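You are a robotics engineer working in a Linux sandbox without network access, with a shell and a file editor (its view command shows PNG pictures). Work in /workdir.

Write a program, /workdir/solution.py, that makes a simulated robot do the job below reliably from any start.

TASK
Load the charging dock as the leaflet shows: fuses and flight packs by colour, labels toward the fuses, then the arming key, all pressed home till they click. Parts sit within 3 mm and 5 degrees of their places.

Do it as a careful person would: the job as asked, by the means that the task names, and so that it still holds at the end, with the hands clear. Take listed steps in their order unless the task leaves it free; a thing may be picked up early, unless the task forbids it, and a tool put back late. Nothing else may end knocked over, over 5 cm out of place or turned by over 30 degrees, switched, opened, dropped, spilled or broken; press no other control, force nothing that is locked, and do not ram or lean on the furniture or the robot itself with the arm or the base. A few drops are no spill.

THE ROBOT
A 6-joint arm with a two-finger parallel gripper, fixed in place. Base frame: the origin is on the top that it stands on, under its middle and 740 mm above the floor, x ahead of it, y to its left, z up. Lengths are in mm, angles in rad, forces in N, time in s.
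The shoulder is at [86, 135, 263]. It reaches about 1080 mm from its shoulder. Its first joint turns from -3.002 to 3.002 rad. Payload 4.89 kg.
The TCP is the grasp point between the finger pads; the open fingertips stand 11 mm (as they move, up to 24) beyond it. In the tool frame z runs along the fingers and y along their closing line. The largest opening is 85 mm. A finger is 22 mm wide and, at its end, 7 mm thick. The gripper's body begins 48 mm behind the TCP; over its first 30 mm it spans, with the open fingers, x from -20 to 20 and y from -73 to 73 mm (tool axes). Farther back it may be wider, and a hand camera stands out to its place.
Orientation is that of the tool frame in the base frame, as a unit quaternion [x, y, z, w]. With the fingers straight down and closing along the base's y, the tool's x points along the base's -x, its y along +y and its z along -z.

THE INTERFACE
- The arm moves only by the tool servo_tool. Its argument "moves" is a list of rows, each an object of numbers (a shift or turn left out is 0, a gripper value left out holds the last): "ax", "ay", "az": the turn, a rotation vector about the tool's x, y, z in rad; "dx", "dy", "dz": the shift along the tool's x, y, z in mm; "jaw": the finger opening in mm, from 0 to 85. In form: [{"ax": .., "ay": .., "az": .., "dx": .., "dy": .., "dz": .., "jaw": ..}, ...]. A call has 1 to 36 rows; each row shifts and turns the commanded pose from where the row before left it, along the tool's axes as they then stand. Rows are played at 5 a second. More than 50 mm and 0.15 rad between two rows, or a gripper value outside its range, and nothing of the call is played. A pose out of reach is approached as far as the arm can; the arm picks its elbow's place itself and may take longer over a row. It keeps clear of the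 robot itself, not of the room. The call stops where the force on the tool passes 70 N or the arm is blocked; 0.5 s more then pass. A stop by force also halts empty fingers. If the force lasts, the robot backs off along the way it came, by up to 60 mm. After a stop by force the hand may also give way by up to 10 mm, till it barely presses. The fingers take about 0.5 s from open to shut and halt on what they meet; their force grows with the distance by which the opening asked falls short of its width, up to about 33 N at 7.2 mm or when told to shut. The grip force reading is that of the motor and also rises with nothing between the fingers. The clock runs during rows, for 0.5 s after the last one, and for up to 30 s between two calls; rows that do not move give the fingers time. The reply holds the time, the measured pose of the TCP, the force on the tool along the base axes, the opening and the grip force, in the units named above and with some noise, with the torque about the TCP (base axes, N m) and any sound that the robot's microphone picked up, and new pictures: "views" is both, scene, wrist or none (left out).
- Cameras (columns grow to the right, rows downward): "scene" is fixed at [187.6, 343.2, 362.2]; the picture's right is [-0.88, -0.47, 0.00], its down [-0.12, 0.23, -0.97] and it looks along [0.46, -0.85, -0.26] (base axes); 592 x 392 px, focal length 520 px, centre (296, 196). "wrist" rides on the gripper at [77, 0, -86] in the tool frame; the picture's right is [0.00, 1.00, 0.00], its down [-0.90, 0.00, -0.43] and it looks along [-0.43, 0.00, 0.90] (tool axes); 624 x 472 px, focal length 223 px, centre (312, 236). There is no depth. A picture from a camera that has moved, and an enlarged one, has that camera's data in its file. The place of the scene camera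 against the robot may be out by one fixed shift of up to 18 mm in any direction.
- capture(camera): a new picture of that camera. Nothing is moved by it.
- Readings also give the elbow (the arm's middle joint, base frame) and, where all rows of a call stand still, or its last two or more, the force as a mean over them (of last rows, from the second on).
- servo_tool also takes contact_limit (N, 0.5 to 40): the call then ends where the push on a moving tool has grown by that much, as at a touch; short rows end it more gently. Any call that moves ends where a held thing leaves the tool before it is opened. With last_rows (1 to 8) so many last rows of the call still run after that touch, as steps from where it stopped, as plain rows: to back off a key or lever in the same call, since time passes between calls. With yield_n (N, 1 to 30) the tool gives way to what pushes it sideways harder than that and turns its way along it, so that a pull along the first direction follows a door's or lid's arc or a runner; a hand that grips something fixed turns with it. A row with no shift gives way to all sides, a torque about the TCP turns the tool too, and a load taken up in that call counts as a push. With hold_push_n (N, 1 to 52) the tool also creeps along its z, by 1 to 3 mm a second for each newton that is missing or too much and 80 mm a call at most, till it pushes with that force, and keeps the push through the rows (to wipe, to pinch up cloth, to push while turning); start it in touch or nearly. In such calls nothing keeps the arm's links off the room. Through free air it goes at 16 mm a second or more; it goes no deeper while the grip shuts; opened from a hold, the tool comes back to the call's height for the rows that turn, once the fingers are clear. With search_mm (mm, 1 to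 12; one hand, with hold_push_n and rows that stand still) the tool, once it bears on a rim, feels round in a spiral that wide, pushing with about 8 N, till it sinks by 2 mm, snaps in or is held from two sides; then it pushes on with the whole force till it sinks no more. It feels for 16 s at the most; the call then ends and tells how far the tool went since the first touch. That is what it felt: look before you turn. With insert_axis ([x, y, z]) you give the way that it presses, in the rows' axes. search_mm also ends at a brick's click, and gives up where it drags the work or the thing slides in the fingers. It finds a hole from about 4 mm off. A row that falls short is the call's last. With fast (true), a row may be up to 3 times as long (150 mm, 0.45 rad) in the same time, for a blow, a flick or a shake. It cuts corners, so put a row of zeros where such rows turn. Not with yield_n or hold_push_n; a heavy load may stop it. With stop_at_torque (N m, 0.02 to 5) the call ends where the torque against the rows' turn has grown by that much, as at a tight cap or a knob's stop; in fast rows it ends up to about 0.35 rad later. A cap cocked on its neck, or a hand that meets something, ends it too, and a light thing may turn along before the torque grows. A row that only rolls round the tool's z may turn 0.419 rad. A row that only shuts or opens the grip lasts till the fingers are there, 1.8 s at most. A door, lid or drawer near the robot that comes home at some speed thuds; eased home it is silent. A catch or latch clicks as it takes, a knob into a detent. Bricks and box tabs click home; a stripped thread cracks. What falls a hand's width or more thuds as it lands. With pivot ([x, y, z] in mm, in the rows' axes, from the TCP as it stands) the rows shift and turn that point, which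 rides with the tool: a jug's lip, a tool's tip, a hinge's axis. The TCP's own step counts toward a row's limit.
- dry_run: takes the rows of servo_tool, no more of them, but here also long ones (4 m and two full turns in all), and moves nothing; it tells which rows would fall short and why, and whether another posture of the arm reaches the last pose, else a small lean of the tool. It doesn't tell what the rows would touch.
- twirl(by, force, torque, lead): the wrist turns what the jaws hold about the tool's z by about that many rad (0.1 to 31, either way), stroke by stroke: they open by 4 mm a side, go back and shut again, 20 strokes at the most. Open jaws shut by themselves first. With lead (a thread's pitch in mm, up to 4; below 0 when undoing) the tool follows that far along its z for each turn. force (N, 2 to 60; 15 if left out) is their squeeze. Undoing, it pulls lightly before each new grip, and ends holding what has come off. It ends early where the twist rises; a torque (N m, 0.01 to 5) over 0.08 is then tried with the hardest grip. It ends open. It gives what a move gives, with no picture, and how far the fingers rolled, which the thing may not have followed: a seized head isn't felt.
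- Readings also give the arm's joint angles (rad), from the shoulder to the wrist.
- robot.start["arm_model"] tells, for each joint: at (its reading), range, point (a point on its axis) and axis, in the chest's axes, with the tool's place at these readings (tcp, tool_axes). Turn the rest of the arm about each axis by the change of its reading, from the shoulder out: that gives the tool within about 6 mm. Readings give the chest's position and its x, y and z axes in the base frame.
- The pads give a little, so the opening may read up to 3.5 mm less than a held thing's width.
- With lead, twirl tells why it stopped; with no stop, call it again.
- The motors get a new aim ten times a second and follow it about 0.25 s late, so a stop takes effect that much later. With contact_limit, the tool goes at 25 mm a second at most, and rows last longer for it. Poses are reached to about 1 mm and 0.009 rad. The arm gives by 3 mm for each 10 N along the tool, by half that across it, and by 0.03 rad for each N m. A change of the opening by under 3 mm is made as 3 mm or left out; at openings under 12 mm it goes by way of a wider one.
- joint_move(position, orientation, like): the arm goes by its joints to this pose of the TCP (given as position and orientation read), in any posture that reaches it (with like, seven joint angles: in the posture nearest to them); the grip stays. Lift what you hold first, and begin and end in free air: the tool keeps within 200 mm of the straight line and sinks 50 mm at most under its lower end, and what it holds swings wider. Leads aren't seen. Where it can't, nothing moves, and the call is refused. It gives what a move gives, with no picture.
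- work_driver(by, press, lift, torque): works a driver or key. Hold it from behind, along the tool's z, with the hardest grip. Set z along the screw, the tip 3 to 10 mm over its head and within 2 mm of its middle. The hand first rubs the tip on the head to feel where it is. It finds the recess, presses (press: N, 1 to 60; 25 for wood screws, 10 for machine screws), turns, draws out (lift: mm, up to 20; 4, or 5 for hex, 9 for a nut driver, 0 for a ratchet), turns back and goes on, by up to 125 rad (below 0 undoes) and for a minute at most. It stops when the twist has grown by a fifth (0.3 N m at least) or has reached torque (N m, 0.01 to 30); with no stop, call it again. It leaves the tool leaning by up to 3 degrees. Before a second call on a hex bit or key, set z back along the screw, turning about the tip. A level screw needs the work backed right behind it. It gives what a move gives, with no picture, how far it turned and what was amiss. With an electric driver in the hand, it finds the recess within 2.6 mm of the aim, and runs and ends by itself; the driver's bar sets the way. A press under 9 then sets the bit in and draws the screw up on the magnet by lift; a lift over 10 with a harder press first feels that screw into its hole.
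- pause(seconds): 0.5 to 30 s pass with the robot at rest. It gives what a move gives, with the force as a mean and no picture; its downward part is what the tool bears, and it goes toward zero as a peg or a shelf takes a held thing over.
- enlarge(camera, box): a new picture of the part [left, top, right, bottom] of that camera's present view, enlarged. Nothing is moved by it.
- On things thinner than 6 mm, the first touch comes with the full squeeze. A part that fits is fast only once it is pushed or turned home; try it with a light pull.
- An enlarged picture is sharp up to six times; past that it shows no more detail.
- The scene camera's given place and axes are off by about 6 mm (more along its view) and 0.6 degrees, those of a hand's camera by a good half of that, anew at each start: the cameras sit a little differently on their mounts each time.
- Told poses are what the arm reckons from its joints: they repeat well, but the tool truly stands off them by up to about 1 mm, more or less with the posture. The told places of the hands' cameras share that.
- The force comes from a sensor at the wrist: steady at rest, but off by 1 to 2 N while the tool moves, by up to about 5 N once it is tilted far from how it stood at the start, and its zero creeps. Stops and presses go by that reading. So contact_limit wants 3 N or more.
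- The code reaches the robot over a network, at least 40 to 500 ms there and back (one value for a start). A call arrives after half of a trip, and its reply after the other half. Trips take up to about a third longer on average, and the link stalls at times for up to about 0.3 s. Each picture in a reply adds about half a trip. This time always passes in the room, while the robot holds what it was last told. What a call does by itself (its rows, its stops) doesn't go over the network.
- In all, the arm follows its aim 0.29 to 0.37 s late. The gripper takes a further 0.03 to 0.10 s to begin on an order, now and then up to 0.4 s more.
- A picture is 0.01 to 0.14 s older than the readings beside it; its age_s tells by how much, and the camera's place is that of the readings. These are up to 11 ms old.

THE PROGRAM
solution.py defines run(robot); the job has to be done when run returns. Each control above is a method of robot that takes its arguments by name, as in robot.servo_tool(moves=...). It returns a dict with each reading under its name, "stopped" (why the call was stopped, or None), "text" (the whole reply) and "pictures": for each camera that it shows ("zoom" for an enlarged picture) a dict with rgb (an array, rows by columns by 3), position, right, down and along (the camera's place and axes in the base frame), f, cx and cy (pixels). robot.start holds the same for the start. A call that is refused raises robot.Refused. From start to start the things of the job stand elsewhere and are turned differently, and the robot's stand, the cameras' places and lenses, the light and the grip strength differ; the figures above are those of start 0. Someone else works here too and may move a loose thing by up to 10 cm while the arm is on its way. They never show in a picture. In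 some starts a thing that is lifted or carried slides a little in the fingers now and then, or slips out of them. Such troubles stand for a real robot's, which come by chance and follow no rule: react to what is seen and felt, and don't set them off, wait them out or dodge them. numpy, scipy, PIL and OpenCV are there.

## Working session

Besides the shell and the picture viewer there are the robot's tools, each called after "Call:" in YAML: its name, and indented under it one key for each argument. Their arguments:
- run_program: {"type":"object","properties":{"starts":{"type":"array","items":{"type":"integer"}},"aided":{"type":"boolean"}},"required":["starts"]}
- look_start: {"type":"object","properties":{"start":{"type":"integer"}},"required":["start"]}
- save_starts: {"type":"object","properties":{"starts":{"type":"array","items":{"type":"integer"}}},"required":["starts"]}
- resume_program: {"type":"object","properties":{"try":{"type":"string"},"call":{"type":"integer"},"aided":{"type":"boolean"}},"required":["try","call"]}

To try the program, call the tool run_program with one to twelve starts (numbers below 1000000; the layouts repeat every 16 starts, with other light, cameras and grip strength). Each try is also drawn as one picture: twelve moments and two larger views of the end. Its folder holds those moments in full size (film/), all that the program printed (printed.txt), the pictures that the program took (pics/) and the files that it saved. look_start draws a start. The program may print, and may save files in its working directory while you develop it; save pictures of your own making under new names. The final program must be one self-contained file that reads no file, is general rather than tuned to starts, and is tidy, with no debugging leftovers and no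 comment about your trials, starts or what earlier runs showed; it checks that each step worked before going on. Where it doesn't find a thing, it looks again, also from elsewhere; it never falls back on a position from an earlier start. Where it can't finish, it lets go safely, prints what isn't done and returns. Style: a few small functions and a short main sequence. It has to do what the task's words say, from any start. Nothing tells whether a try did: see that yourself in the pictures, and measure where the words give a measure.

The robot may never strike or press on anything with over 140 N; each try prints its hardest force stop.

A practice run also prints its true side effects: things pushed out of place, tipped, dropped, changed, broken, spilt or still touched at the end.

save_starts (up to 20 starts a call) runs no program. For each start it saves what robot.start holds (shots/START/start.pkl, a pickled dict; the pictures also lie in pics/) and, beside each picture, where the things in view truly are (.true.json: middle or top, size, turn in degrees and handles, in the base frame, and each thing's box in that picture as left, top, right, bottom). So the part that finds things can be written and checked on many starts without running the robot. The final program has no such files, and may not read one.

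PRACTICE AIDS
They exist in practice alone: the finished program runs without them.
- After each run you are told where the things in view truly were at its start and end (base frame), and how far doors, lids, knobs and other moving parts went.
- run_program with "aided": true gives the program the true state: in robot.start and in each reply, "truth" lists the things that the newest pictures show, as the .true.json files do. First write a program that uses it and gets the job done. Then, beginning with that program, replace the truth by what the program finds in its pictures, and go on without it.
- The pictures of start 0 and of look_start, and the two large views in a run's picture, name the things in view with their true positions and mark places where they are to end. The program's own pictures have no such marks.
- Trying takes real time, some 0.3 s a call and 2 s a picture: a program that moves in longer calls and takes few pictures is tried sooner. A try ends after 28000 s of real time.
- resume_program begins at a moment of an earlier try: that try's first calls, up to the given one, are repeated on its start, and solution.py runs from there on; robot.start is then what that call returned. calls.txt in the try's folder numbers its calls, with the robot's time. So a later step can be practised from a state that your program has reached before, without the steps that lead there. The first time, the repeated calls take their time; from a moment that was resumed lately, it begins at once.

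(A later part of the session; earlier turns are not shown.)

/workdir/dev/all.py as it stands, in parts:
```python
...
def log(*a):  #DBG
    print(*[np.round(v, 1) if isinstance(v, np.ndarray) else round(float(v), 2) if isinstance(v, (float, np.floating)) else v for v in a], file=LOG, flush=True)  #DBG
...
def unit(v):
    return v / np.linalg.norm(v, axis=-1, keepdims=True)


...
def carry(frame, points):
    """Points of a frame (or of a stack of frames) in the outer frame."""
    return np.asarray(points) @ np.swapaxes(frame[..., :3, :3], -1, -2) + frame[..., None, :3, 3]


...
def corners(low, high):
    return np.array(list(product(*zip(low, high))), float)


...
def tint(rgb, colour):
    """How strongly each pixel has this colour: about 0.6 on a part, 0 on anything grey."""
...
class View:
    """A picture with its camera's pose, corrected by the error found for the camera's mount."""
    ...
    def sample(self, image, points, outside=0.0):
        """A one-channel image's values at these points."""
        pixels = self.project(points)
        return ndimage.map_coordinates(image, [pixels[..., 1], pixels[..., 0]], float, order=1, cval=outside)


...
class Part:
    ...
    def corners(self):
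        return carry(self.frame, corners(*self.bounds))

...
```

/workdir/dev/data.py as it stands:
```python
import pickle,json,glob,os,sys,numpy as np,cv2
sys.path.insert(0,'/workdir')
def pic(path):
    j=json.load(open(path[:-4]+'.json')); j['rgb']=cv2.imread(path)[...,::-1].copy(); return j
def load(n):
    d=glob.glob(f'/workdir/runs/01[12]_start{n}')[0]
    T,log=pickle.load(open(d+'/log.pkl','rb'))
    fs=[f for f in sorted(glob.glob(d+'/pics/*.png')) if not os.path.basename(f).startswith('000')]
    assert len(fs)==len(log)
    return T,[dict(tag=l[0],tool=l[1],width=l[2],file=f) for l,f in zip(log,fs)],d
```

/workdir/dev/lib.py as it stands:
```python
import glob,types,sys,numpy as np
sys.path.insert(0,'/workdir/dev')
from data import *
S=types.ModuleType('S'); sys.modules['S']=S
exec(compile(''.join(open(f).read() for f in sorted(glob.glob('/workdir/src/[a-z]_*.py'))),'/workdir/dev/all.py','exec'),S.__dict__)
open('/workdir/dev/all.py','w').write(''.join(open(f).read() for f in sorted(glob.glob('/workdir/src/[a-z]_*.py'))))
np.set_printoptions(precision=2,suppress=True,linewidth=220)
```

View /tmp/m.png

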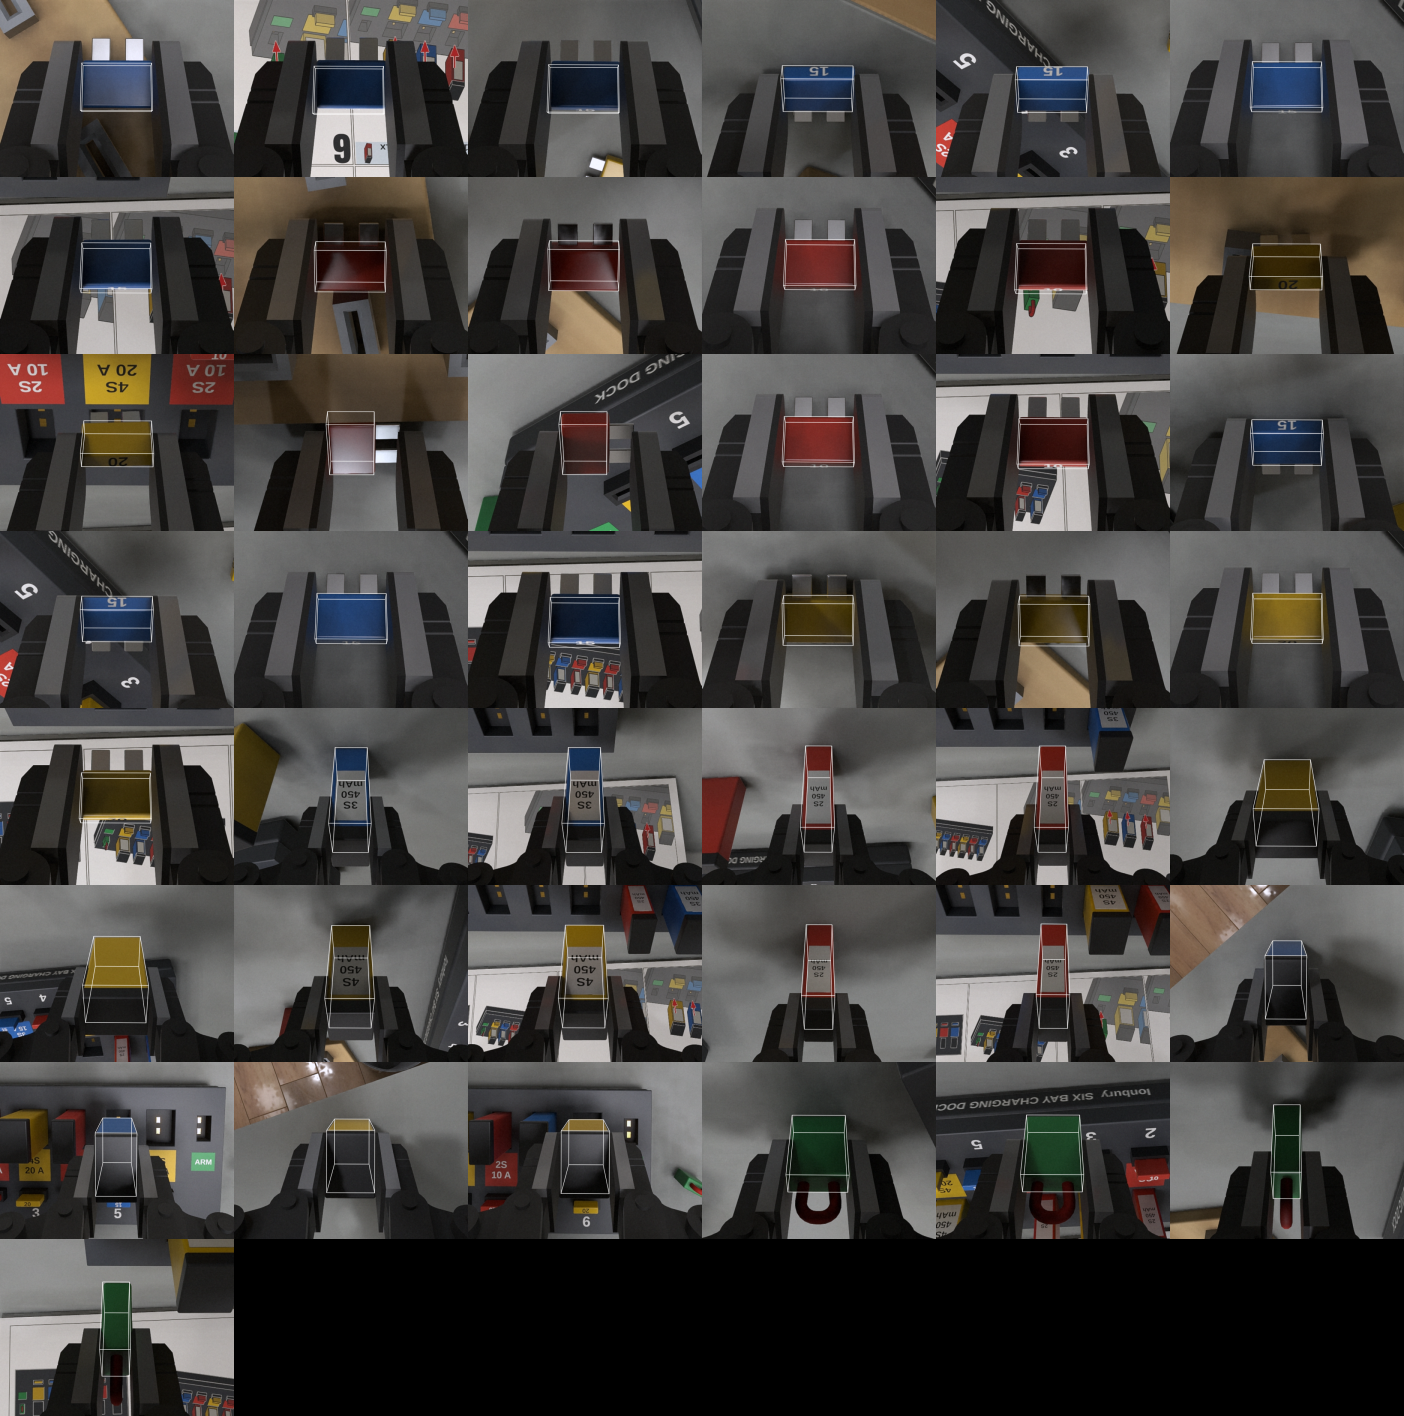

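```bash
cd /workdir && cat > dev/t22.py <<'E'
from lib import *
import pickle,gzip,cv2,glob
from scipy import ndimage
from functools import lru_cache,partial
def mkview(d):
    v=S.View.__new__(S.View); v.frame=v.told=d['camera']; v.place=v.frame[:3,3]; v.f=d['f']; v.centre=d['centre']; v.rgb=d['rgb'].astype(np.float32); v.tint=lru_cache(None)(partial(S.tint,v.rgb)); return v
def slide(view, part, closing):
    across = S.unit(np.cross(closing, part.place - view.place))
    body = S.carry(part.frame, S.corners(-part.half, part.half))
    body -= np.outer((body - part.place) @ closing, closing)
    angles = S.unit(body - view.place) @ across
    strip = np.linspace(-0.7, 0.7, 9)[:, None] * closing * (abs(closing @ part.frame[:3, :3]) @ part.half)
    steps, found = np.arange(-8, 8.1, 0.2), []
    for edge, way in ((body[angles.argmax()], across), (body[angles.argmin()], -across)):
        points = edge + steps[:, None, None] * way + strip
        rgb = np.median(np.stack([view.sample(view.rgb[..., i], points) for i in range(3)], -1), 1)
        t = np.clip(S.tint(rgb, part.colour),0,0.6)
        jump = np.linalg.norm(np.log(rgb[4:]+20) - np.log(rgb[:-4]+20), axis=1)
        score = np.clip(t[:-4]-0.05,0,0.2)/0.2 * (np.clip(jump,0,0.5) + np.clip(t[:-4]-t[4:],-0.3,0.3)) * (1 - 0.04*abs(steps[2:-2]))
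        k=score.argmax(); near=(abs(np.arange(len(score))-k)<4)*score.clip(0)
        found.append((near@steps[2:-2]/near.sum(), score.max()))
    return found
if __name__=='__main__':
  for f in sorted(glob.glob('/workdir/runs/%s_start*/dump.pkl.gz'%sys.argv[1])):
    print(f)
    for i,d in enumerate(pickle.load(gzip.open(f))):
        part=S.Part(d['kind'],d['colour'],d['tool']@d['load'])
        r=np.array(slide(mkview(d),part,d['tool'][:3,1]))
        print(i,d['kind'],d['colour'],r[:,0],r[:,1],'truth',d['truth'][0])
E
cd dev && python3 t22.py 015 | cut -c1-100
```

```text
/workdir/runs/015_start34/dump.pkl.gz
0 fuse blue [ 0.14 -0.93] [0.8  0.65] truth [ 0.42  0.18 -0.85]
1 fuse blue [-0.26 -0.22] [0.8 0.8] truth [ 0.92 -0.19 -0.95]
2 fuse blue [-0.19 -0.89] [0.8  0.77] truth [ 0.36  0.42 -1.09]
3 fuse blue [ 0.4  -0.77] [0.79 0.78] truth [ 1.11 -0.56 -0.41]
4 fuse red [-0.16 -1.19] [0.8  0.75] truth [ 0.4   0.48 -0.87]
5 fuse red [ 0.44 -0.97] [0.79 0.77] truth [ 0.52 -0.61 -0.84]
6 fuse yellow [-1.54 -7.36] [0.63 0.25] truth [-0.84  0.34 -0.8 ]
7 fuse yellow [-1.51 -0.18] [0.73 0.8 ] truth [-0.45  0.05 -0.04]
8 fuse yellow [-0.23 -0.36] [0.8  0.79] truth [ 0.38 -0.08 -0.67]
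9 fuse yellow [-0.05 -0.55] [0.8  0.79] truth [ 1.12 -0.08 -0.68]
/workdir/runs/015_start35/dump.pkl.gz
0 fuse blue [ 0.52 -0.9 ] [0.79 0.77] truth [ 1.36 -0.11 -0.16]
1 fuse blue [ 1.41 -1.61] [0.76 0.76] truth [ 1.57 -0.02  0.12]
2 fuse blue [ 0.8  -1.23] [0.78 0.76] truth [ 0.2  -0.01 -0.21]
3 fuse blue [-0.26 -0.3 ] [0.8 0.8] truth [-0.25  0.28 -1.4 ]
4 fuse blue [-0.03 -0.5 ] [0.8  0.79] truth [ 1.16  0.42 -0.92]
5 fuse blue [-0.2  -0.65] [0.8  0.78] truth [ 0.41 -0.07 -1.14]
6 fuse blue [ 0.8  -1.07] [0.78 0.77] truth [ 1.24 -0.14 -0.55]
7 fuse red [-0.69 -0.3 ] [0.56 0.74] truth [ 0.27 -0.19 -1.16]
8 fuse red [-0.47 -0.11] [0.79 0.8 ] truth [ 0.07 -0.42 -1.3 ]
9 fuse red [-0.2  -0.57] [0.8  0.78] truth [ 0.73 -0.41 -1.06]
10 fuse red [ 0.8  -1.01] [0.78 0.77] truth [ 0.66  0.45 -0.69]
11 fuse yellow [-0.54 -0.24] [0.78 0.79] truth [-0.06 -0.78 -1.06]
12 fuse yellow [-0.36 -0.21] [0.79 0.76] truth [ 0.33 -0.18 -1.35]
13 fuse red [-2.97  0.02] [0.71 0.12] truth [-0.19 -0.41 -0.99]
14 fuse red [-0.41 -0.29] [0.79 0.79] truth [ 0.02  0.2  -0.63]
15 fuse red [-0.16 -0.8 ] [0.8  0.77] truth [ 0.62  0.44 -0.84]
16 fuse red [ 0.25 -0.61] [0.8  0.79] truth [ 0.25 -0.47 -0.53]
17 fuse blue [-0.18 -0.45] [0.8  0.79] truth [ 0.32  0.42 -1.05]
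18 fuse blue [-0.3 -0.3] [0.8 0.8] truth [-0.37  0.36 -0.13]
19 fuse blue [-0.14 -0.82] [0.8  0.77] truth [ 0.77 -0.27 -0.86]
20 fuse blue [ 0.83 -0.9 ] [0.78 0.78] truth [ 1.22 -0.06 -0.45]
21 fuse yellow [-0.54 -0.98] [0.59 0.62] truth [ 0.71  0.66 -1.06]
22 fuse yellow [-0.22 -0.86] [0.78 0.78] truth [ 1.15 -0.59 -0.89]
23 fuse yellow [-0.   -0.87] [0.8  0.77] truth [ 0.69 -0.11 -0.98]
24 fuse yellow [ 0.51 -0.7 ] [0.79 0.78] truth [ 0.79 -0.19 -0.87]
25 pack blue [-0.48   nan] [0.79 0.  ] truth [ 0.17 -0.46 -0.1 ]
26 pack blue [-0.5  nan] [0.79 0.  ] truth [-0.56 -0.07 -0.16]
27 pack red [-0.17   nan] [0.8 0. ] truth [-0.14  0.24  0.11]
28 pack red [-0.19   nan] [0.8 0. ] truth [0.18 0.01 0.09]
29 pack yellow [-0.6  nan] [0.7 0. ] truth [-0.12 -0.5  -0.02]
30 pack yellow [-0.8  nan] [0.78 0.  ] truth [ 0.13 -0.27 -0.62]
31 pack yellow [0.2 nan] [0.74 0.  ] truth [ 0.77 -0.11  0.11]
32 pack yellow [-0.11   nan] [0.8 0. ] truth [0.63 0.17 0.79]
33 pack red [-0.15   nan] [0.8 0. ] truth [-0.2   0.86  0.04]
34 pack red [-0.39   nan] [0.79 0.  ] truth [ 0.43 -0.11  0.02]
35 pack blue [0.03  nan] [0.32 0.  ] truth [0.08 0.29 0.01]
36 pack blue [0.38 4.74] [0.79 0.65] truth [ 0.15  0.21 -0.4 ]
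37 pack yellow [-0.24   nan] [0.48 0.  ] truth [0.25 0.21 0.7 ]
38 pack yellow [0.27 6.28] [0.6  0.59] truth [-0.61  0.14  0.41]
39 key green [-0.41 -5.39] [0.7  0.31] truth [ 0.11 -0.39 -0.8 ]
40 key green [-0.46 -3.73] [0.79 0.39] truth [-0.01 -0.25 -0.75]
41 key green [-0.54 -7.2 ] [0.75 0.58] truth [ 0.41 -0.   -0.94]
42 key green [-0.38   nan] [0.79 0.  ] truth [-0.29  0.87 -0.14]
/workdir/runs/015_start36/dump.pkl.gz
0 fuse blue [-0.27 -4.  ] [0.79 0.02] truth [ 0.13 -0.17 -1.52]
1 fuse blue [-0.16 -0.2 ] [0.8  0.15] truth [-0.12  0.21 -1.52]
2 fuse red [-1.35 -0.33] [0.73 0.79] truth [-0.05 -0.33 -1.1 ]
3 fuse red [-1.39 -0.3 ] [0.76 0.8 ] truth [-0.25  0.22 -0.2 ]
4 fuse red [-0.14 -0.99] [0.8  0.77] truth [ 0.81  0.05 -0.81]
5 fuse red [ 0.63 -0.96] [0.79 0.77] truth [ 0.5   0.16 -0.77]
6 fuse yellow [-2.1  -0.18] [0.51 0.7 ] truth [-0.14  0.22 -1.09]
7 fuse yellow [-2.41 -0.76] [0.49 0.78] truth [ 0.07  0.23 -0.26]
8 fuse yellow [-0.69 -1.13] [0.79 0.67] truth [ 0.64  0.6  -0.59]
9 fuse yellow [ 0.62 -1.13] [0.73 0.77] truth [-0.29 -0.25  0.16]
10 fuse red [-0.48 -0.19] [0.79 0.8 ] truth [ 0.28  0.21 -1.25]
11 fuse red [-0.19 -0.39] [0.8  0.79] truth [ 0.94 -0.18 -0.65]
12 fuse red [-0.47 -0.54] [0.79 0.79] truth [ 0.51 -0.28 -0.78]
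13 fuse red [ 0.42 -0.79] [0.79 0.78] truth [ 0.47  0.83 -0.32]
14 fuse blue [-0.12 -0.13] [0.8 0.8] truth [ 0.49 -0.15 -1.05]
15 fuse blue [ 0.47 -0.66] [0.79 0.79] truth [ 0.64  0.34 -0.98]
16 fuse yellow [-0.4  -0.28] [0.79 0.8 ] truth [ 0.48  0.29 -0.9 ]
17 fuse yellow [-0.27 -0.29] [0.8 0.8] truth [-0.34  0.01 -0.22]
18 fuse yellow [-0.5  -2.19] [0.79 0.73] truth [ 0.83 -0.53 -0.69]
19 fuse yellow [ 1.4  -1.85] [0.76 0.74] truth [ 1.51  0.47 -0.05]
/workdir/runs/015_start45/dump.pkl.gz
0 fuse blue [-0.3  -1.12] [0.8  0.69] truth [ 0.8   0.6  -1.04]
1 fuse blue [ 0.79 -1.08] [0.78 0.77] truth [ 0.79 -0.35 -1.  ]
2 fuse red [-1.08 -0.41] [0.67 0.79] truth [ 0.2   0.38 -1.16]
3 fuse red [-1.32 -0.33] [0.64 0.79] truth [-0.85  0.24 -0.3 ]
4 fuse red [ 0.21 -1.46] [0.8  0.76] truth [ 0.91  0.2  -0.71]
5 fuse red [ 1.42 -1.76] [0.76 0.75] truth [ 1.35 -0.39  0.  ]
6 fuse yellow [-0.11 -0.7 ] [0.8  0.13] truth [ 0.54  0.9  -1.41]
7 fuse yellow [-0.19 -0.48] [0.8  0.25] truth [ 0.38  1.02 -1.32]
8 fuse red [-0.17 -0.42] [0.8  0.79] truth [ 0.28  0.44 -1.38]
9 fuse red [ 1.02 -1.09] [0.77 0.77] truth [ 0.87 -0.54 -0.38]
10 fuse blue [-0.05 -0.46] [0.8  0.79] truth [ 0.86 -0.52 -1.27]
11 fuse blue [ 0.07 -0.65] [0.8  0.79] truth [ 0.24 -0.25 -0.57]/workdir/dev/t22.py:21: RuntimeWarning: invalid value encountered in scalar divide
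  found.append((near@steps[2:-2]/near.sum(), score.max()))
```

```bash
cd /workdir && grep -h -E "probe|bear|press|heard|seated|STOP" runs/015_start35/log.txt | cut -c1-110 | sed -n 1,150p
```

```text
   probe 0 0 [0.3 0.1 9.4] -> [0.  0.1 7.2] [-0.   0.7  0.8] True
      bear 5 [ 0.1 -0.   7.4] [-0.3  0.5  2.6]
      bear 8 [ 0.1 -0.   6.9] [-0.3 -0.   3.6]
      bear 9 [0.3 0.  6.3] [-0.2 -3.9  6.2]
   probe 0 1 [ 0.   0.9 10. ] -> [0.2 0.5 8.2] [ 0.  -0.2 -0.1] True
      bear 5 [0.1 1.2 7.9] [ 0.4 -1.5  0.9]
      bear 8 [0.  1.4 7.5] [ 0.3 -3.6  3.1]
      bear 9 [0.1 1.2 7.1] [ 0.  -0.8  3.1]
   probe 0 -1 [ 0.3 -1.7 10. ] -> [ 0.4 -1.7  7.5] [0.1 0.1 0.7] True
      bear 5 [ 0.4 -1.7  7.4] [ 0.1 -0.2  2.6]
      bear 8 [ 0.3 -1.1  7.6] [ 0.2 -1.7  4.3]
      bear 9 [ 0.3 -1.1  7.5] [ 0.1 -1.2  5.6]
   probe 1 0 [1.4 0.3 9.3] -> [1.  0.2 6.5] [ 0.7 -0.3  1.2] True
      bear 5 [1.6 0.3 6.7] [-0.5  3.1  2. ]
      bear 8 [1.7 0.6 6.3] [-0.  -3.6  6.1]
      bear 9 [1.7 0.5 6.3] [-0.2 -0.6  4.5]
   probe -1 0 [-1.1  0.3  9. ] -> [-1.   0.4  7. ] [-0.3  0.1  1.2] True
      bear 5 [-1.   0.4  7.1] [-0.2 -0.1  3. ]
      bear 8 [-1.1  0.6  6.6] [ 0.  -3.2  4. ]
      bear 9 [-1.   0.4  6.5] [-0.  -1.1  4.4]
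   probe 0 2 [-0.2  2.7  9.5] -> [0.1 2.7 7.5] [0.2 0.3 1.5] True
      bear 5 [0.  3.4 7.2] [ 0.4 -0.2  3.2]
      bear 8 [0.  3.4 7.1] [-0.1 -0.7  4.7]
      bear 9 [0.  3.3 7. ] [ 0.3 -1.2  6.2]
   probe 0 -2 [-0.4 -2.6  9.9] -> [-0.5 -2.7  7.4] [ 0.1 -0.1  0.7] True
      bear 5 [-0.5 -2.7  7.3] [ 0.1 -0.5  2.4]
      bear 8 [-0.5 -1.9  7.4] [-0.1 -2.2  4.5]
      bear 9 [-0.5 -1.9  7.3] [-0.2 -1.9  5.8]
   probe 1 1 [1.1 1.1 9.9] -> [1.  0.4 7.8] [ 0.  -0.1  0.8] True
      bear 5 [1.  0.6 7.8] [ 0.1 -3.3  2.3]
      bear 8 [1.  0.6 7.7] [ 0.  -4.   3.7]
      bear 9 [1.  0.5 6.5] [ 0.2 -1.7  3.9]
   probe -1 -1 [-1.6 -1.2  9.4] -> [-1.6 -1.1  6.7] [0.3 1.5 0.8] True
      bear 5 [-1.5 -0.8  6.6] [0.3 0.9 2.7]
      bear 8 [-1.4 -0.6  6.4] [0.6 0.6 4. ]
      bear 9 [-1.1  0.   5.8] [ 1.  -2.1  5.6]
   probe 1 -1 [ 1.4 -1.1 10. ] -> [ 1.2 -0.7  6.9] [-0.2 -0.1  0.8] True
      bear 5 [ 1.2 -0.7  7. ] [-0.2 -0.3  3. ]
      bear 8 [ 1.2 -0.8  6.5] [-0.4 -0.9  3.8]
      bear 9 [ 1.5 -0.9  6. ] [-0.4 -1.   5.4]
   probe -1 1 [-1.6  1.6 10.5] -> [-1.5  1.5  7.1] [0.3 0.7 1. ] True
      bear 5 [-1.6  2.1  7.3] [ 0.2 -0.2  2.6]
      bear 8 [-1.6  2.1  7.2] [ 0.2 -0.6  4.4]
      bear 9 [-1.6  2.1  7.2] [ 0.  -1.3  6.1]
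   probe 0 0 [0.3 0.1 9.9] -> [ 0.3 -0.4  5.8] [-0.   0.3  0.4] True
      bear 5 [ 0.3 -0.4  6. ] [-0.2 -0.1  2.3]
      bear 8 [ 0.3 -0.3  5.4] [-0.1 -4.4  4.8]
      bear 9 [ 0.  -0.5  5.4] [-0.1 -1.9  4.9]
   probe 0 1 [-0.4  1.5  9.1] -> [-0.4  1.1  6.2] [-0.4 -0.7  0.6] True
      bear 5 [-0.5  1.   6.2] [-0.4 -0.3  2.2]
      bear 8 [-0.4  1.1  5.7] [-0.2 -4.3  5.2]
      bear 9 [-0.6  0.9  5.6] [-0.5 -1.5  5.1]
   probe 0 -1 [-0.1 -1.6  9.9] -> [ 0.2 -1.3  6.9] [-0.2  0.9  1.2] True
      bear 5 [ 0.2 -1.   7. ] [-0.2  0.8  2.8]
      bear 8 [0.1 0.1 6.1] [-0.3 -0.6  4.1]
      bear 9 [ 0.1 -0.   5.8] [-0.3 -1.2  5.8]
      press 0 [ 0.1 -0.   5.8] [-0.3 -1.2  5.8]
      press 9.8 [ 0.1 -0.2  5.7] [-0.3 -1.8  6.9]
      press 10.9 [ 0.1 -0.2  5.7] [-0.3 -1.8  7.2]
      press 11.2 [ 0.1 -0.2  5.4] [-0.5 -2.3  8.6]
      press 12.6 [-0.  -0.3  5.3] [ 1.5 -2.8  9.1]
      press 13.1 [ 0.  -0.   4.7] [-0.5 -0.2  9.7]
      press 13.7 [-0.1  0.   3.7] [-0.9 -3.3 11. ]
      press 15.0 [-0.  -0.2  3.5] [-0.9 -0.7 12. ]
      press 16.0 [-0.1 -0.1  3.1] [ 0.7 -1.2 13.2]
      press 17.2 [-0.1  0.   3. ] [-0.7 -4.5 14.1]
      press 18.1 [-0.1 -0.1  2.7] [ 0.9 -2.  15.1]
      press 19.1 [-0.  -0.2  2.6] [-0.6 -1.7 15.4]
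      heard snap servo_tool call 360
      press 19.4 [-0.1 -0.1 -0.3] [-0.5  0.4 11.9]
      press 15.9 [-0.3  0.  -0.4] [ 1.3 -1.5 13.8]
      press 17.8 [-0.1 -0.1 -0.4] [-0.4 -1.8 15.4]
      press 19.4 [-0.1 -0.1 -0.4] [-0.4 -2.5 17.2]
      press 21.2 [-0.2 -0.2 -0.5] [ 1.3  0.7 16.5]
      press 20.5 [-0.1 -0.1 -0.6] [-0.7 -3.5 20.3]
   seated False [-0.1 -0.2 -0.6] short -3.61 631.7
      press 0 [-0.2  0.5  0.7] [0.  0.  1.6]
      press 5.6 [-0.1  0.4  0.5] [0.2 0.1 2.6]
      press 6.6 [-0.3  0.5  0.4] [-0.  -0.4  4.2]
      press 8.2 [-0.3  0.6  0.2] [ 0.2 -1.1  5.8]
      press 9.8 [-0.3  0.8  0.2] [ 0.  -1.3  7.4]
      press 11.4 [-0.1  0.2 -0.1] [-1.4 -1.6 10.1]
      press 14.1 [-0.3  0.3 -0.2] [-0.  -1.8 11.6]
      press 15.6 [-0.2  0.5 -0.2] [-1.4 -2.2 13.2]
      press 17.2 [-0.3  0.7 -0.2] [ 0.3 -2.8 14.7]
      press 18.7 [-0.2  0.1 -0.4] [-1.2 -2.4 15.9]
      press 19.9 [-0.2 -0.2 -0.6] [ 0.2 -2.4 17.6]
      press 21.6 [-0.3  0.1 -0.8] [ 0.4 -3.  19.5]
      press 23.5 [-0.2 -0.1 -0.8] [-1.3 -2.9 21. ]
      press 25.0 [-0.3 -0.  -0.9] [ 0.4 -3.6 22.6]
      press 26.6 [-0.1 -0.5 -0.9] [-1.1 -2.7 23. ]
      press 27.0 [-0.1 -0.6 -0.9] [-1.1 -2.7 24.6]
      press 28.6 [-0.2 -0.6 -1. ] [ 0.5 -3.1 26.3]
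      press 30.3 [-0.1 -0.5 -1. ] [-1.2 -3.6 28.2]
      press 32.2 [-0.1 -0.8 -1. ] [-0.9 -1.7 29.5]
      press 33.5 [-0.2 -0.8 -1. ] [ 0.4 -1.9 31.5]
      press 35.5 [-0.1 -0.7 -1.1] [-1.3 -2.3 33.1]
      press 37.1 [-0.2 -0.7 -1.1] [ 0.5 -3.6 34.1]
      press 38.1 [-0.  -0.9 -1.1] [-1.  -1.1 35.7]
      press 39.7 [-0.  -0.9 -1.1] [-1.4 -2.  37.6]
   probe 0 0 [ 0.2 -0.3 10.1] -> [0.2 0.7 6.5] [-0.2  1.   0.5] True
      bear 5 [0.2 0.7 6.4] [-0.3  0.1  2.2]
      bear 8 [0.3 0.4 5.8] [ 0.  -0.3  3.3]
      bear 9 [0.3 0.4 5.3] [-0.2 -0.8  5.2]
      press 0 [0.3 0.4 5.3] [-0.2 -0.8  5.2]
      press 9.2 [0.2 0.5 5.3] [-0.4 -4.5  6.3]
      press 10.3 [0.4 0.4 5.1] [-0.5 -1.9  7. ]
      press 11.0 [0.2 0.4 4.8] [ 1.7 -2.5  8.5]
      press 12.5 [0.3 0.3 4.7] [-0.2 -2.7  9.3]
      press 13.3 [0.3 0.2 4.6] [-0.5 -0.3  9.6]
      press 13.6 [0.1 0.3 3.6] [-0.3 -3.1 10.5]
      press 14.5 [0.1 0.2 3.5] [-0.3 -0.4 10.2]
      press 14.2 [0.1 0.2 3.4] [-0.4 -0.8 11.7]
      press 15.7 [0.1 0.5 2.7] [-0.1 -4.5 13.1]
      press 17.1 [0.2 0.4 2.6] [-0.5 -1.6 13.4]
      press 17.4 [0.1 0.4 2.2] [ 1.3 -1.9 14.6]
      heard snap servo_tool call 461
      press 18.6 [ 0.1  0.5 -0.9] [-0.1  0.7 11.6]
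      press 15.6 [ 0.2  0.4 -1. ] [-0.3 -1.  13.9]
      press 17.9 [ 0.2  0.4 -1. ] [-0.2 -0.9 13.9]
      press 17.9 [ 0.2  0.4 -1. ] [-0.2 -1.7 15.4]
      press 19.4 [ 0.2  0.4 -1.1] [-0.2 -2.3 16.9]
   seated False [ 0.2  0.4 -1. ] short -1.08 806.1
      press 0 [ 0.4  0.7 -0.2] [ 0.4 -0.4  2.3]
      press 6.3 [ 0.5  0.8 -0.2] [ 0.4 -1.   3.1]
      press 7.1 [ 0.4  1.2 -0.2] [ 0.2 -2.   6. ]
      press 10.0 [ 0.5  0.9 -0.3] [ 0.3 -1.7  7.5]
      press 11.5 [ 0.5  0.9 -0.4] [ 0.3 -1.9  9. ]
      press 13.0 [ 0.5  1.  -0.4] [ 0.3 -2.6 10.9]
      press 14.9 [ 0.5  1.1 -0.4] [ 0.2 -3.  12.2]
      press 16.2 [ 0.4  0.5 -0.6] [ 0.2 -2.5 13.9]
      press 17.9 [ 0.2 -0.  -0.6] [ 0.1 -2.3 15.8]
      press 19.8 [ 0.3  0.3 -0.6] [ 0.  -2.7 17.8]
      press 21.8 [ 0.3  0.2 -0.7] [-0.1 -3.  19. ]
      press 23.0 [ 0.3  0.2 -0.7] [-0.1 -3.2 20.5]
      press 24.5 [ 0.2 -0.  -0.9] [-0.  -1.7 20.7]
      press 24.7 [ 0.2 -0.  -0.9] [ 0.  -2.2 22.5]
      press 26.5 [ 0.3  0.2 -0.9] [-0.1 -2.6 24.1]
      press 28.1 [ 0.2 -0.1 -1. ] [ 0. -2. 27.]
      press 31.0 [ 0.2 -0.1 -1. ] [-0.1 -2.  28.3]
      press 32.3 [ 0.2 -0.1 -1.1] [ 0.2 -2.4 29.9]
      press 33.9 [ 0.3 -0.  -1.1] [-0.  -3.  31.5]
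      press 35.5 [ 0.5 -0.4 -1.3] [ 0.1 -1.8 32.8]
      press 36.8 [ 0.5 -0.4 -1.3] [-0.5 -1.7 34.4]
      press 38.4 [ 0.5 -0.4 -1.3] [-0.1 -2.5 36.5]
      press 40.5 [ 0.6 -0.3 -1.3] [-0.1 -3.2 38.1]
      press 42.1 [ 0.5 -0.6 -1.4] [-0.5 -2.2 39.6]
   probe 0 0 [ 0.3  0.2 10.1] -> [0.3 0.5 5.4] [-0.2  0.2  0.8] True
      bear 5 [0.3 0.5 5.5] [ 0.  -0.2  2.4]
      bear 8 [0.4 0.5 4.9] [-0.3 -1.2  4.8]
```

```bash
cd /workdir && awk '/pack of channel 1/,/pack of channel 2/' runs/015_start35/log.txt | cut -c1-130 | head -42; awk '/arming key <-/,0' runs/015_start35/log.txt | cut -c1-130 | grep -v "in hand" | head -60; grep -h seated runs/015_start35/log.txt
```

```text
call 916 the blue pack of channel 1 <- pack [950.3  27.6 -35.2] home 4.42 19.0 [20. 20.]
   line up 48 0.23 [ 0.1 -0.2  0.2] 0.44
   down [-0.1  0.   0.2] False [ 0.1  1.7 -0.7]
   off centre 0.12
   in hand 0.36 0.13 [-1.6  0.1  2.3] 2.68 truth [ 0.2 -0.5 -0.1] -0.13 -0.4
   took 18.6 32.4 1584.8
   dock 99 91 0.06 [-0.1  0.7  0.3] 0.01 view [-107.9  -87.   154.8]
   by hover [-0.1  0.7  0.3]
   in hand 0.43 0.12 [-2.3  0.5  3.8] 3.68 truth [-0.6 -0.1 -0.2] -0.1 0.33
   probe 0 0 [ 0.2  0.1 25.4] -> [ 0.1  0.3 19.4] [ 0.3 -0.6  0.2] True
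      bear 5 [ 0.1  0.7 19.4] [ 0.2 -3.2  2.3]
      bear 8 [ 0.1  0.6 18.2] [ 0.1 -1.7  3.4]
      press 0 [ 0.1  0.6 18.2] [ 0.1 -1.7  3.4]
      press 7.4 [ 0.1  0.6 17.8] [ 0.1 -1.5  4. ]
      press 8.0 [ 0.2  0.4 17.2] [ 0.3 -2.   5.4]
      press 9.4 [ 0.2  0.5 17. ] [ 0.3 -2.4  5.8]
      press 9.8 [ 0.   0.4 14.8] [-0.1 -0.9  4. ]
      press 8.0 [ 0.   0.4 14.6] [-0.3 -1.6  5.8]
      press 9.8 [ 0.   0.4 14.3] [-0.3 -2.5  7.2]
      press 11.2 [ 0.1  0.3 14.3] [-0.1 -2.5  7.5]
      press 11.5 [ 0.1  0.3 13.9] [-0.3 -3.5  9.1]
      press 13.1 [ 0.1  0.2 13.5] [-0.3 -2.3  9.4]
      press 13.4 [ 0.1  0.2 13.2] [-0.1 -2.3 10.9]
      press 14.9 [ 0.2  0.1 12.8] [-0.4 -3.1 12.1]
      press 16.1 [ 0.2  0.1 12.7] [ 0.  -3.3 12.7]
      press 16.7 [ 0.2  0.1 12.4] [-0.2 -3.9 13.7]
      press 17.7 [ 0.1 -0.2 12.4] [-0.4 -1.6 14.9]
      press 18.9 [ 0.  -0.3 12.1] [-0.2 -1.8 16.2]
      heard snap servo_tool call 957
      press 20.2 [ 0.  -0.2  8.3] [ 0.   1.9 11.1]
      press 15.1 [ 0.  -0.2  8.3] [-0.1  1.2 13.8]
      press 17.8 [-0.  -0.   8.2] [-0.3 -3.2 15.3]
      press 19.3 [-0.  -0.1  8.2] [-0.2 -0.4 16.8]
      press 20.8 [0.1 0.1 8.2] [-0.  -5.5 18.3]
      press 22.3 [-0.  -0.   8.1] [-0.1 -1.9 19.6]
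      press 23.6 [-0.  -0.1  8.1] [-0.2 -2.4 22. ]
      press 26.0 [-0.  -0.1  8.1] [-0.3 -3.4 23.3]
   seated False [ 0.  -0.5  8. ] short -9.85 1642.8
      press 0 [-0.   0.6 12.8] [0.2 0.4 1.2]
      press 5.2 [ 0.8  0.3 12.8] [-0.2  0.3  2.8]
      press 6.8 [ 0.8  0.3 12.8] [-0.6 -0.5  4.2]
      press 8.2 [ 0.8  0.3 12.8] [-0.4 -1.3  5.7]
call 1420 the arming key <- key [ 967.2 -352.4  -46.9] [ 910.3 -153.1  -46.6] 8.71 20.8 [15. 15.]
   line up 48 0.17 [-0.   0.2  0.1] 0.34
   down [0.4 0.2 0.3] False [ 0.   1.4 -1.2]
   off centre -0.56
   took 20.9 32.8 2438.4
   set [-0.2  0.3 -0.4] True
   part green key [ 910.1 -152.8   13.7] moved [-0.2  0.3 -0.2] 0.38 [0. 0. 1.] yaw -14.55
call 1445 the arming key <- key [ 910.1 -152.8  -46.8] home 6.21 10.0 [25. 25.]
   line up 48 0.33 [-0.2  0.   0.2] 0.04
   down [-0.1  0.1  0.1] False [-0.3  0.8 -1.1]
   off centre 0.14
   took 10.3 33.1 2488.0
   dock 84 75 0.08 [ 0.   0.7 -0.3] 0.02 view [109.4 -88.4 128.2]
   by hover [ 0.   0.7 -0.3]
   probe 0 0 [ 0.2 -0.2 18. ] -> [ 0.3 -0.5  9.7] [ 0.7  0.2 -0.1] False
      press 0 [ 0.2 -0.1  2.2] [1.2 0.7 2.6]
      press 6.6 [ 0.3 -0.   2.2] [ 1.  -0.5  4.2]
      press 8.2 [0.3 0.2 2.2] [ 0.9 -0.7  5.4]
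      press 9.4 [0.3 0.3 2.1] [ 0.8 -2.   7.3]
      press 11.3 [0.3 0.3 2.1] [ 0.5 -2.8  8.9]
      press 12.9 [0.4 0.1 2. ] [ 0.4 -1.1  9.7]
      press 13.7 [0.6 0.  2. ] [ 0.4 -1.2 11.1]
      press 15.1 [0.6 0.2 2. ] [-0.  -5.  13.3]
      press 17.3 [0.7 0.  1.9] [-0.4 -3.4 14.2]
      heard snap servo_tool call 1476
      press 18.2 [0.6 0.  1.2] [-1.  -2.6 14.5]
      press 18.5 [ 0.6 -0.1  1.1] [ 0.1  2.6 15.1]
      press 19.1 [ 0.6 -0.1  1.1] [-0.5 -2.9 17.1]
      press 21.1 [0.6 0.  1.1] [-0.9 -4.5 18.7]
      press 22.7 [ 0.6 -0.2  1. ] [-0.4 -0.5 20.3]
      press 24.3 [ 0.6 -0.1  0.9] [-0.6 -0.7 20.1]
      press 24.1 [ 0.6 -0.1  0.9] [-0.9 -2.3 23.4]
      press 27.4 [ 0.6 -0.1  0.9] [-1.  -2.5 23.2]
      press 27.2 [ 0.6 -0.1  0.8] [-1.3 -3.4 24.7]
      press 28.7 [ 0.5 -0.   0.8] [ 0.3 -3.4 25.9]
      press 29.9 [ 0.5 -0.   0.7] [ 0.5 -0.8 26.7]
      press 30.7 [ 0.5 -0.   0.7] [ 0.5 -1.6 28.5]
      press 32.5 [ 0.6 -0.3  0.5] [-1.9 -3.2 30.2]
      press 34.2 [ 0.6 -0.2  0.5] [-0.1 -3.8 31.3]
      press 35.3 [ 0.5 -0.3  0.4] [-0.1 -0.2 32.3]
   seated False [ 0.5 -0.4  0.3] short -1.51 2544.8
      press 0 [-0.1 -0.5  1.8] [ 0.3 -0.2  1. ]
      press 5.0 [-0.1 -0.5  1.7] [-0.1 -0.3  2.8]
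      press 6.8 [-0.1 -0.4  1.6] [-0.3 -0.9  4.3]
      press 8.3 [-0.1 -0.4  1.5] [-0.2 -1.9  5.9]
      press 9.9 [-0.1 -0.3  1.5] [-0.6 -2.9  7.5]
      press 11.5 [-0.1 -0.3  1.4] [-0.7 -3.9  9. ]
      press 13.0 [-0.1 -0.5  1.4] [-0.6 -1.   9.3]
      press 13.3 [-0.1 -0.5  1.4] [-0.6 -1.5 11. ]
      press 15.0 [-0.1 -0.4  1.4] [-1.  -2.2 12.6]
      press 16.6 [-0.1 -0.4  1.3] [-0.9 -3.2 14.1]
      press 18.1 [-0.1 -0.4  1.3] [-1.3 -4.  15.5]
      press 19.5 [-0.2 -0.6  1.3] [ 0.6 -0.5 14.7]
      press 18.7 [-0.3 -0.7  1.3] [ 1.  -0.7 16. ]
      press 20.0 [-0.1 -0.3  1.1] [-1.5 -5.9 20. ]
      press 24.0 [-0.2 -0.4  1.1] [ 0.3 -2.7 19.1]
      press 23.1 [-0.3 -0.7  1.1] [ 0.6  0.3 19.7]
      press 23.7 [-0.1 -0.4  1.1] [-1.8 -3.6 22. ]
      press 26.0 [-0.2 -0.6  1. ] [-0.  -1.2 22.6]
      press 26.6 [-0.2 -0.6  1. ] [ 0.2 -1.6 24. ]
   seated False [-0.1 -0.2 -0.6] short -3.61 631.7
   seated False [ 0.2  0.4 -1. ] short -1.08 806.1
   seated False [ 0.   0.6 -1.2] short 0.32 936.9
   seated False [ 0.1 -0.2 -1. ] short -1.99 1118.9
   seated False [ 0.4  0.3 -1. ] short -4.73 1310.6
   seated False [-0.5  0.8 -0.7] short -1.12 1506.5
   seated False [ 0.  -0.5  8. ] short -9.85 1642.8
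   seated False [ 0.1 -0.4  8.4] short -1.72 1782.2
   seated False [-0.2 -0.1  8.7] short 10.95 1962.0
   seated False [ 0.3 -0.1  8.3] short 8.32 2079.4
   seated False [ 0.3 -0.8  8.2] short -1.65 2216.8
   seated False [ 0.1 -0.4  8.9] short 7.86 2358.6
   seated False [ 0.5 -0.4  0.3] short -1.51 2544.8
```

```bash
cd /workdir && grep -n -B4 -A4 "STOP" runs/015_start35/log.txt | cut -c1-200; ls runs/015_start35; N=$(grep -m1 STOP runs/015_start35/log.txt | awk '{print $NF}'); grep -n "" runs/015_start35/calls.txt | sed -n "$((N-4)),$((N+4))p" | cut -c1-420
```

```text
336-      press 38.9 [-0.2 -0.9 -1.4] [-0.  -2.3 36.5]
337-      press 40.5 [-0.2 -0.9 -1.4] [ 0.5 -2.8 38. ]
338-      press 42.0 [-0.1 -0.8 -1.4] [-2.2 -3.1 39.8]
339-      press 43.8 [-0.1 -1.1 -1.5] [-0.3 -1.7 40.6]
340:      STOP stopped in row 4: the force on the tool passed its limit at 70 N (the readings are from after the stop); the commanded pose is now the measured one call 685
341-call 685 the blue fuse of channel 5 <- fuse [927.  -73.  -58.1] [ 910.3 -217.1  -58. ] 8.27 18.9 [10. 10.]
342-   line up 48 0.14 [0.1 0.  0.1] 1.11
343-   down [-0.1  0.5 -0.8] True [-0.5  1.1  0.1]
344-   off centre -0.3
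calls.txt
dump.pkl.gz
film
film.png
log.txt
pics
printed.txt
solution.py
681:681 1165.1 s servo_tool
682:682 1166.6 s servo_tool
683:683 1168.1 s servo_tool
684:684 1170.6 s servo_tool
685:685 1172.0 s servo_tool
686:686 1174.7 s servo_tool
687:687 1178.2 s servo_tool
688:688 1178.5 s enlarge
689:689 1180.4 s servo_tool
```

```bash
cd /workdir && grep -E "^call|dock |TROUBLE|by hover|calibrated" runs/015_start35/log.txt | cut -c1-150 | sed -n 1,34p; cat runs/015_start35/printed.txt | tail -20 | cut -c1-250; ls runs/015_start35/film; ls runs/015_start35/pics | awk -F_ '$1>=0' | wc -l; ls runs/015_start35/pics | sed -n 200,210p
```

```text
calibrated [1017.  -187.6  -24.5] [ 1.6 -4.5  3.7  0.1 -0.3 -0.2] [0.7 0.5 0.6 0.5 0.4]
call 111 the blue fuse of channel 1 <- fuse [ 853.3 -289.   -50. ] home 6.92 18.9 [45. 45.]
   dock 76 65 0.06 [-0.1  2.6 -0.1] 0.16 view [-107.1 -168.2   74.2]
   dock 112 112 0.04 [ 0.1 -0.3 -0.1] 0.03 view [ -1.  -48.3 292. ]
TROUBLE the fuse did not go into its opening
   dock 112 112 0.04 [ 0.  -0.4 -0. ] 0.0 view [ -1.5 -48.7 291. ]
call 277 the blue fuse of channel 1 <- fuse [ 721.5 -398.   -58.4] [ 910.3 -217.1  -58. ] 8.14 18.9 [10. 10.]
call 303 the blue fuse of channel 1 <- fuse [ 910.4 -217.3  -58. ] home 5.81 18.9 [55. 35.]
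   dock 102 80 0.09 [-0.2  1.1  0.4] 0.08 view [-108.  -164.3   96.6]
   by hover [-0.2  1.   0.4]
call 400 the red fuse of channel 2 <- fuse [ 841.5 -341.2  -50.4] [ 910.3 -217.1  -58. ] 8.16 18.9 [10. 10.]
call 426 the red fuse of channel 2 <- fuse [ 910.9 -217.5  -58.3] home 5.81 18.9 [55. 35.]
   dock 98 79 0.09 [-0.5  1.6  0.1] 0.08 view [ -71.4 -163.7   94.2]
   by hover [-0.5  1.6  0.1]
call 499 the yellow fuse of channel 3 <- fuse [ 792.8 -347.8  -39.6] home 2.25 18.9 [10. 10.]
   dock 104 87 0.07 [0.1 0.2 0.1] 0.04 view [ -35.1 -122.8  150.7]
   by hover [0.1 0.1 0.1]
call 583 the red fuse of channel 4 <- fuse [ 743.3 -271.   -58.4] [ 910.3 -217.1  -58. ] 10.44 19.3 [10. 10.]
call 610 the red fuse of channel 4 <- fuse [ 910.5 -217.2  -58. ] home 5.82 18.9 [55. 35.]
   dock 80 66 0.07 [-0.1  1.3  0.4] 0.08 view [   0.7 -163.2   97.8]
   by hover [-0.1  1.3  0.4]
call 685 the blue fuse of channel 5 <- fuse [927.  -73.  -58.1] [ 910.3 -217.1  -58. ] 8.27 18.9 [10. 10.]
call 713 the blue fuse of channel 5 <- fuse [ 910.6 -217.3  -58.2] home 6.0 18.9 [55. 35.]
   dock 72 59 0.08 [-0.1  1.   0.1] 0.12 view [  36.5 -164.2   98.8]
   by hover [-0.   1.   0.1]
call 798 the yellow fuse of channel 6 <- fuse [ 902.1 -139.4  -58.4] [ 910.3 -217.1  -58. ] 8.2 18.9 [10. 10.]
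call 824 the yellow fuse of channel 6 <- fuse [ 911.1 -216.7  -58.2] home 6.01 18.9 [55. 35.]
   dock 57 39 0.07 [-0.2 -0.4 -0.1] 0.17 view [  73.3 -165.    96.6]
   by hover [-0.2 -0.2 -0.1]
call 916 the blue pack of channel 1 <- pack [950.3  27.6 -35.2] home 4.42 19.0 [20. 20.]
   dock 99 91 0.06 [-0.1  0.7  0.3] 0.01 view [-107.9  -87.   154.8]
   by hover [-0.1  0.7  0.3]
call 1000 the red pack of channel 2 <- pack [ 834.5 -100.2  -35.2] home 5.51 15.0 [25. 25.]
   dock 94 88 0.06 [-0.1  0.8  0.2] 0.01 view [-70.6 -85.5 143.6]
Trying again for the blue fuse of channel 1: the fuse did not go into its opening.
NO CLICK the blue fuse of channel 1
NO CLICK the red fuse of channel 2
NO CLICK the yellow fuse of channel 3
NO CLICK the red fuse of channel 4
NO CLICK the blue fuse of channel 5
NO CLICK the yellow fuse of channel 6
NO CLICK the blue pack of channel 1
NO CLICK the red pack of channel 2
NO CLICK the yellow pack of channel 3
NO CLICK the red pack of channel 4
NO CLICK the blue pack of channel 5
NO CLICK the yellow pack of channel 6
NO CLICK the arming key
The dock is loaded.
00_0s.png
01_48s.png
02_138s.png
03_230s.png
04_360s.png
05_684s.png
06_843s.png
07_1153s.png
08_1420s.png
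09_1746s.png
10_2395s.png
11_2603s.png
384
1519_zoom.png
1521_zoom.json
1521_zoom.png
1527_zoom.json
1527_zoom.png
1531_wrist.json
1531_wrist.png
1532_zoom.json
1532_zoom.png
153_wrist.json
153_wrist.png
```

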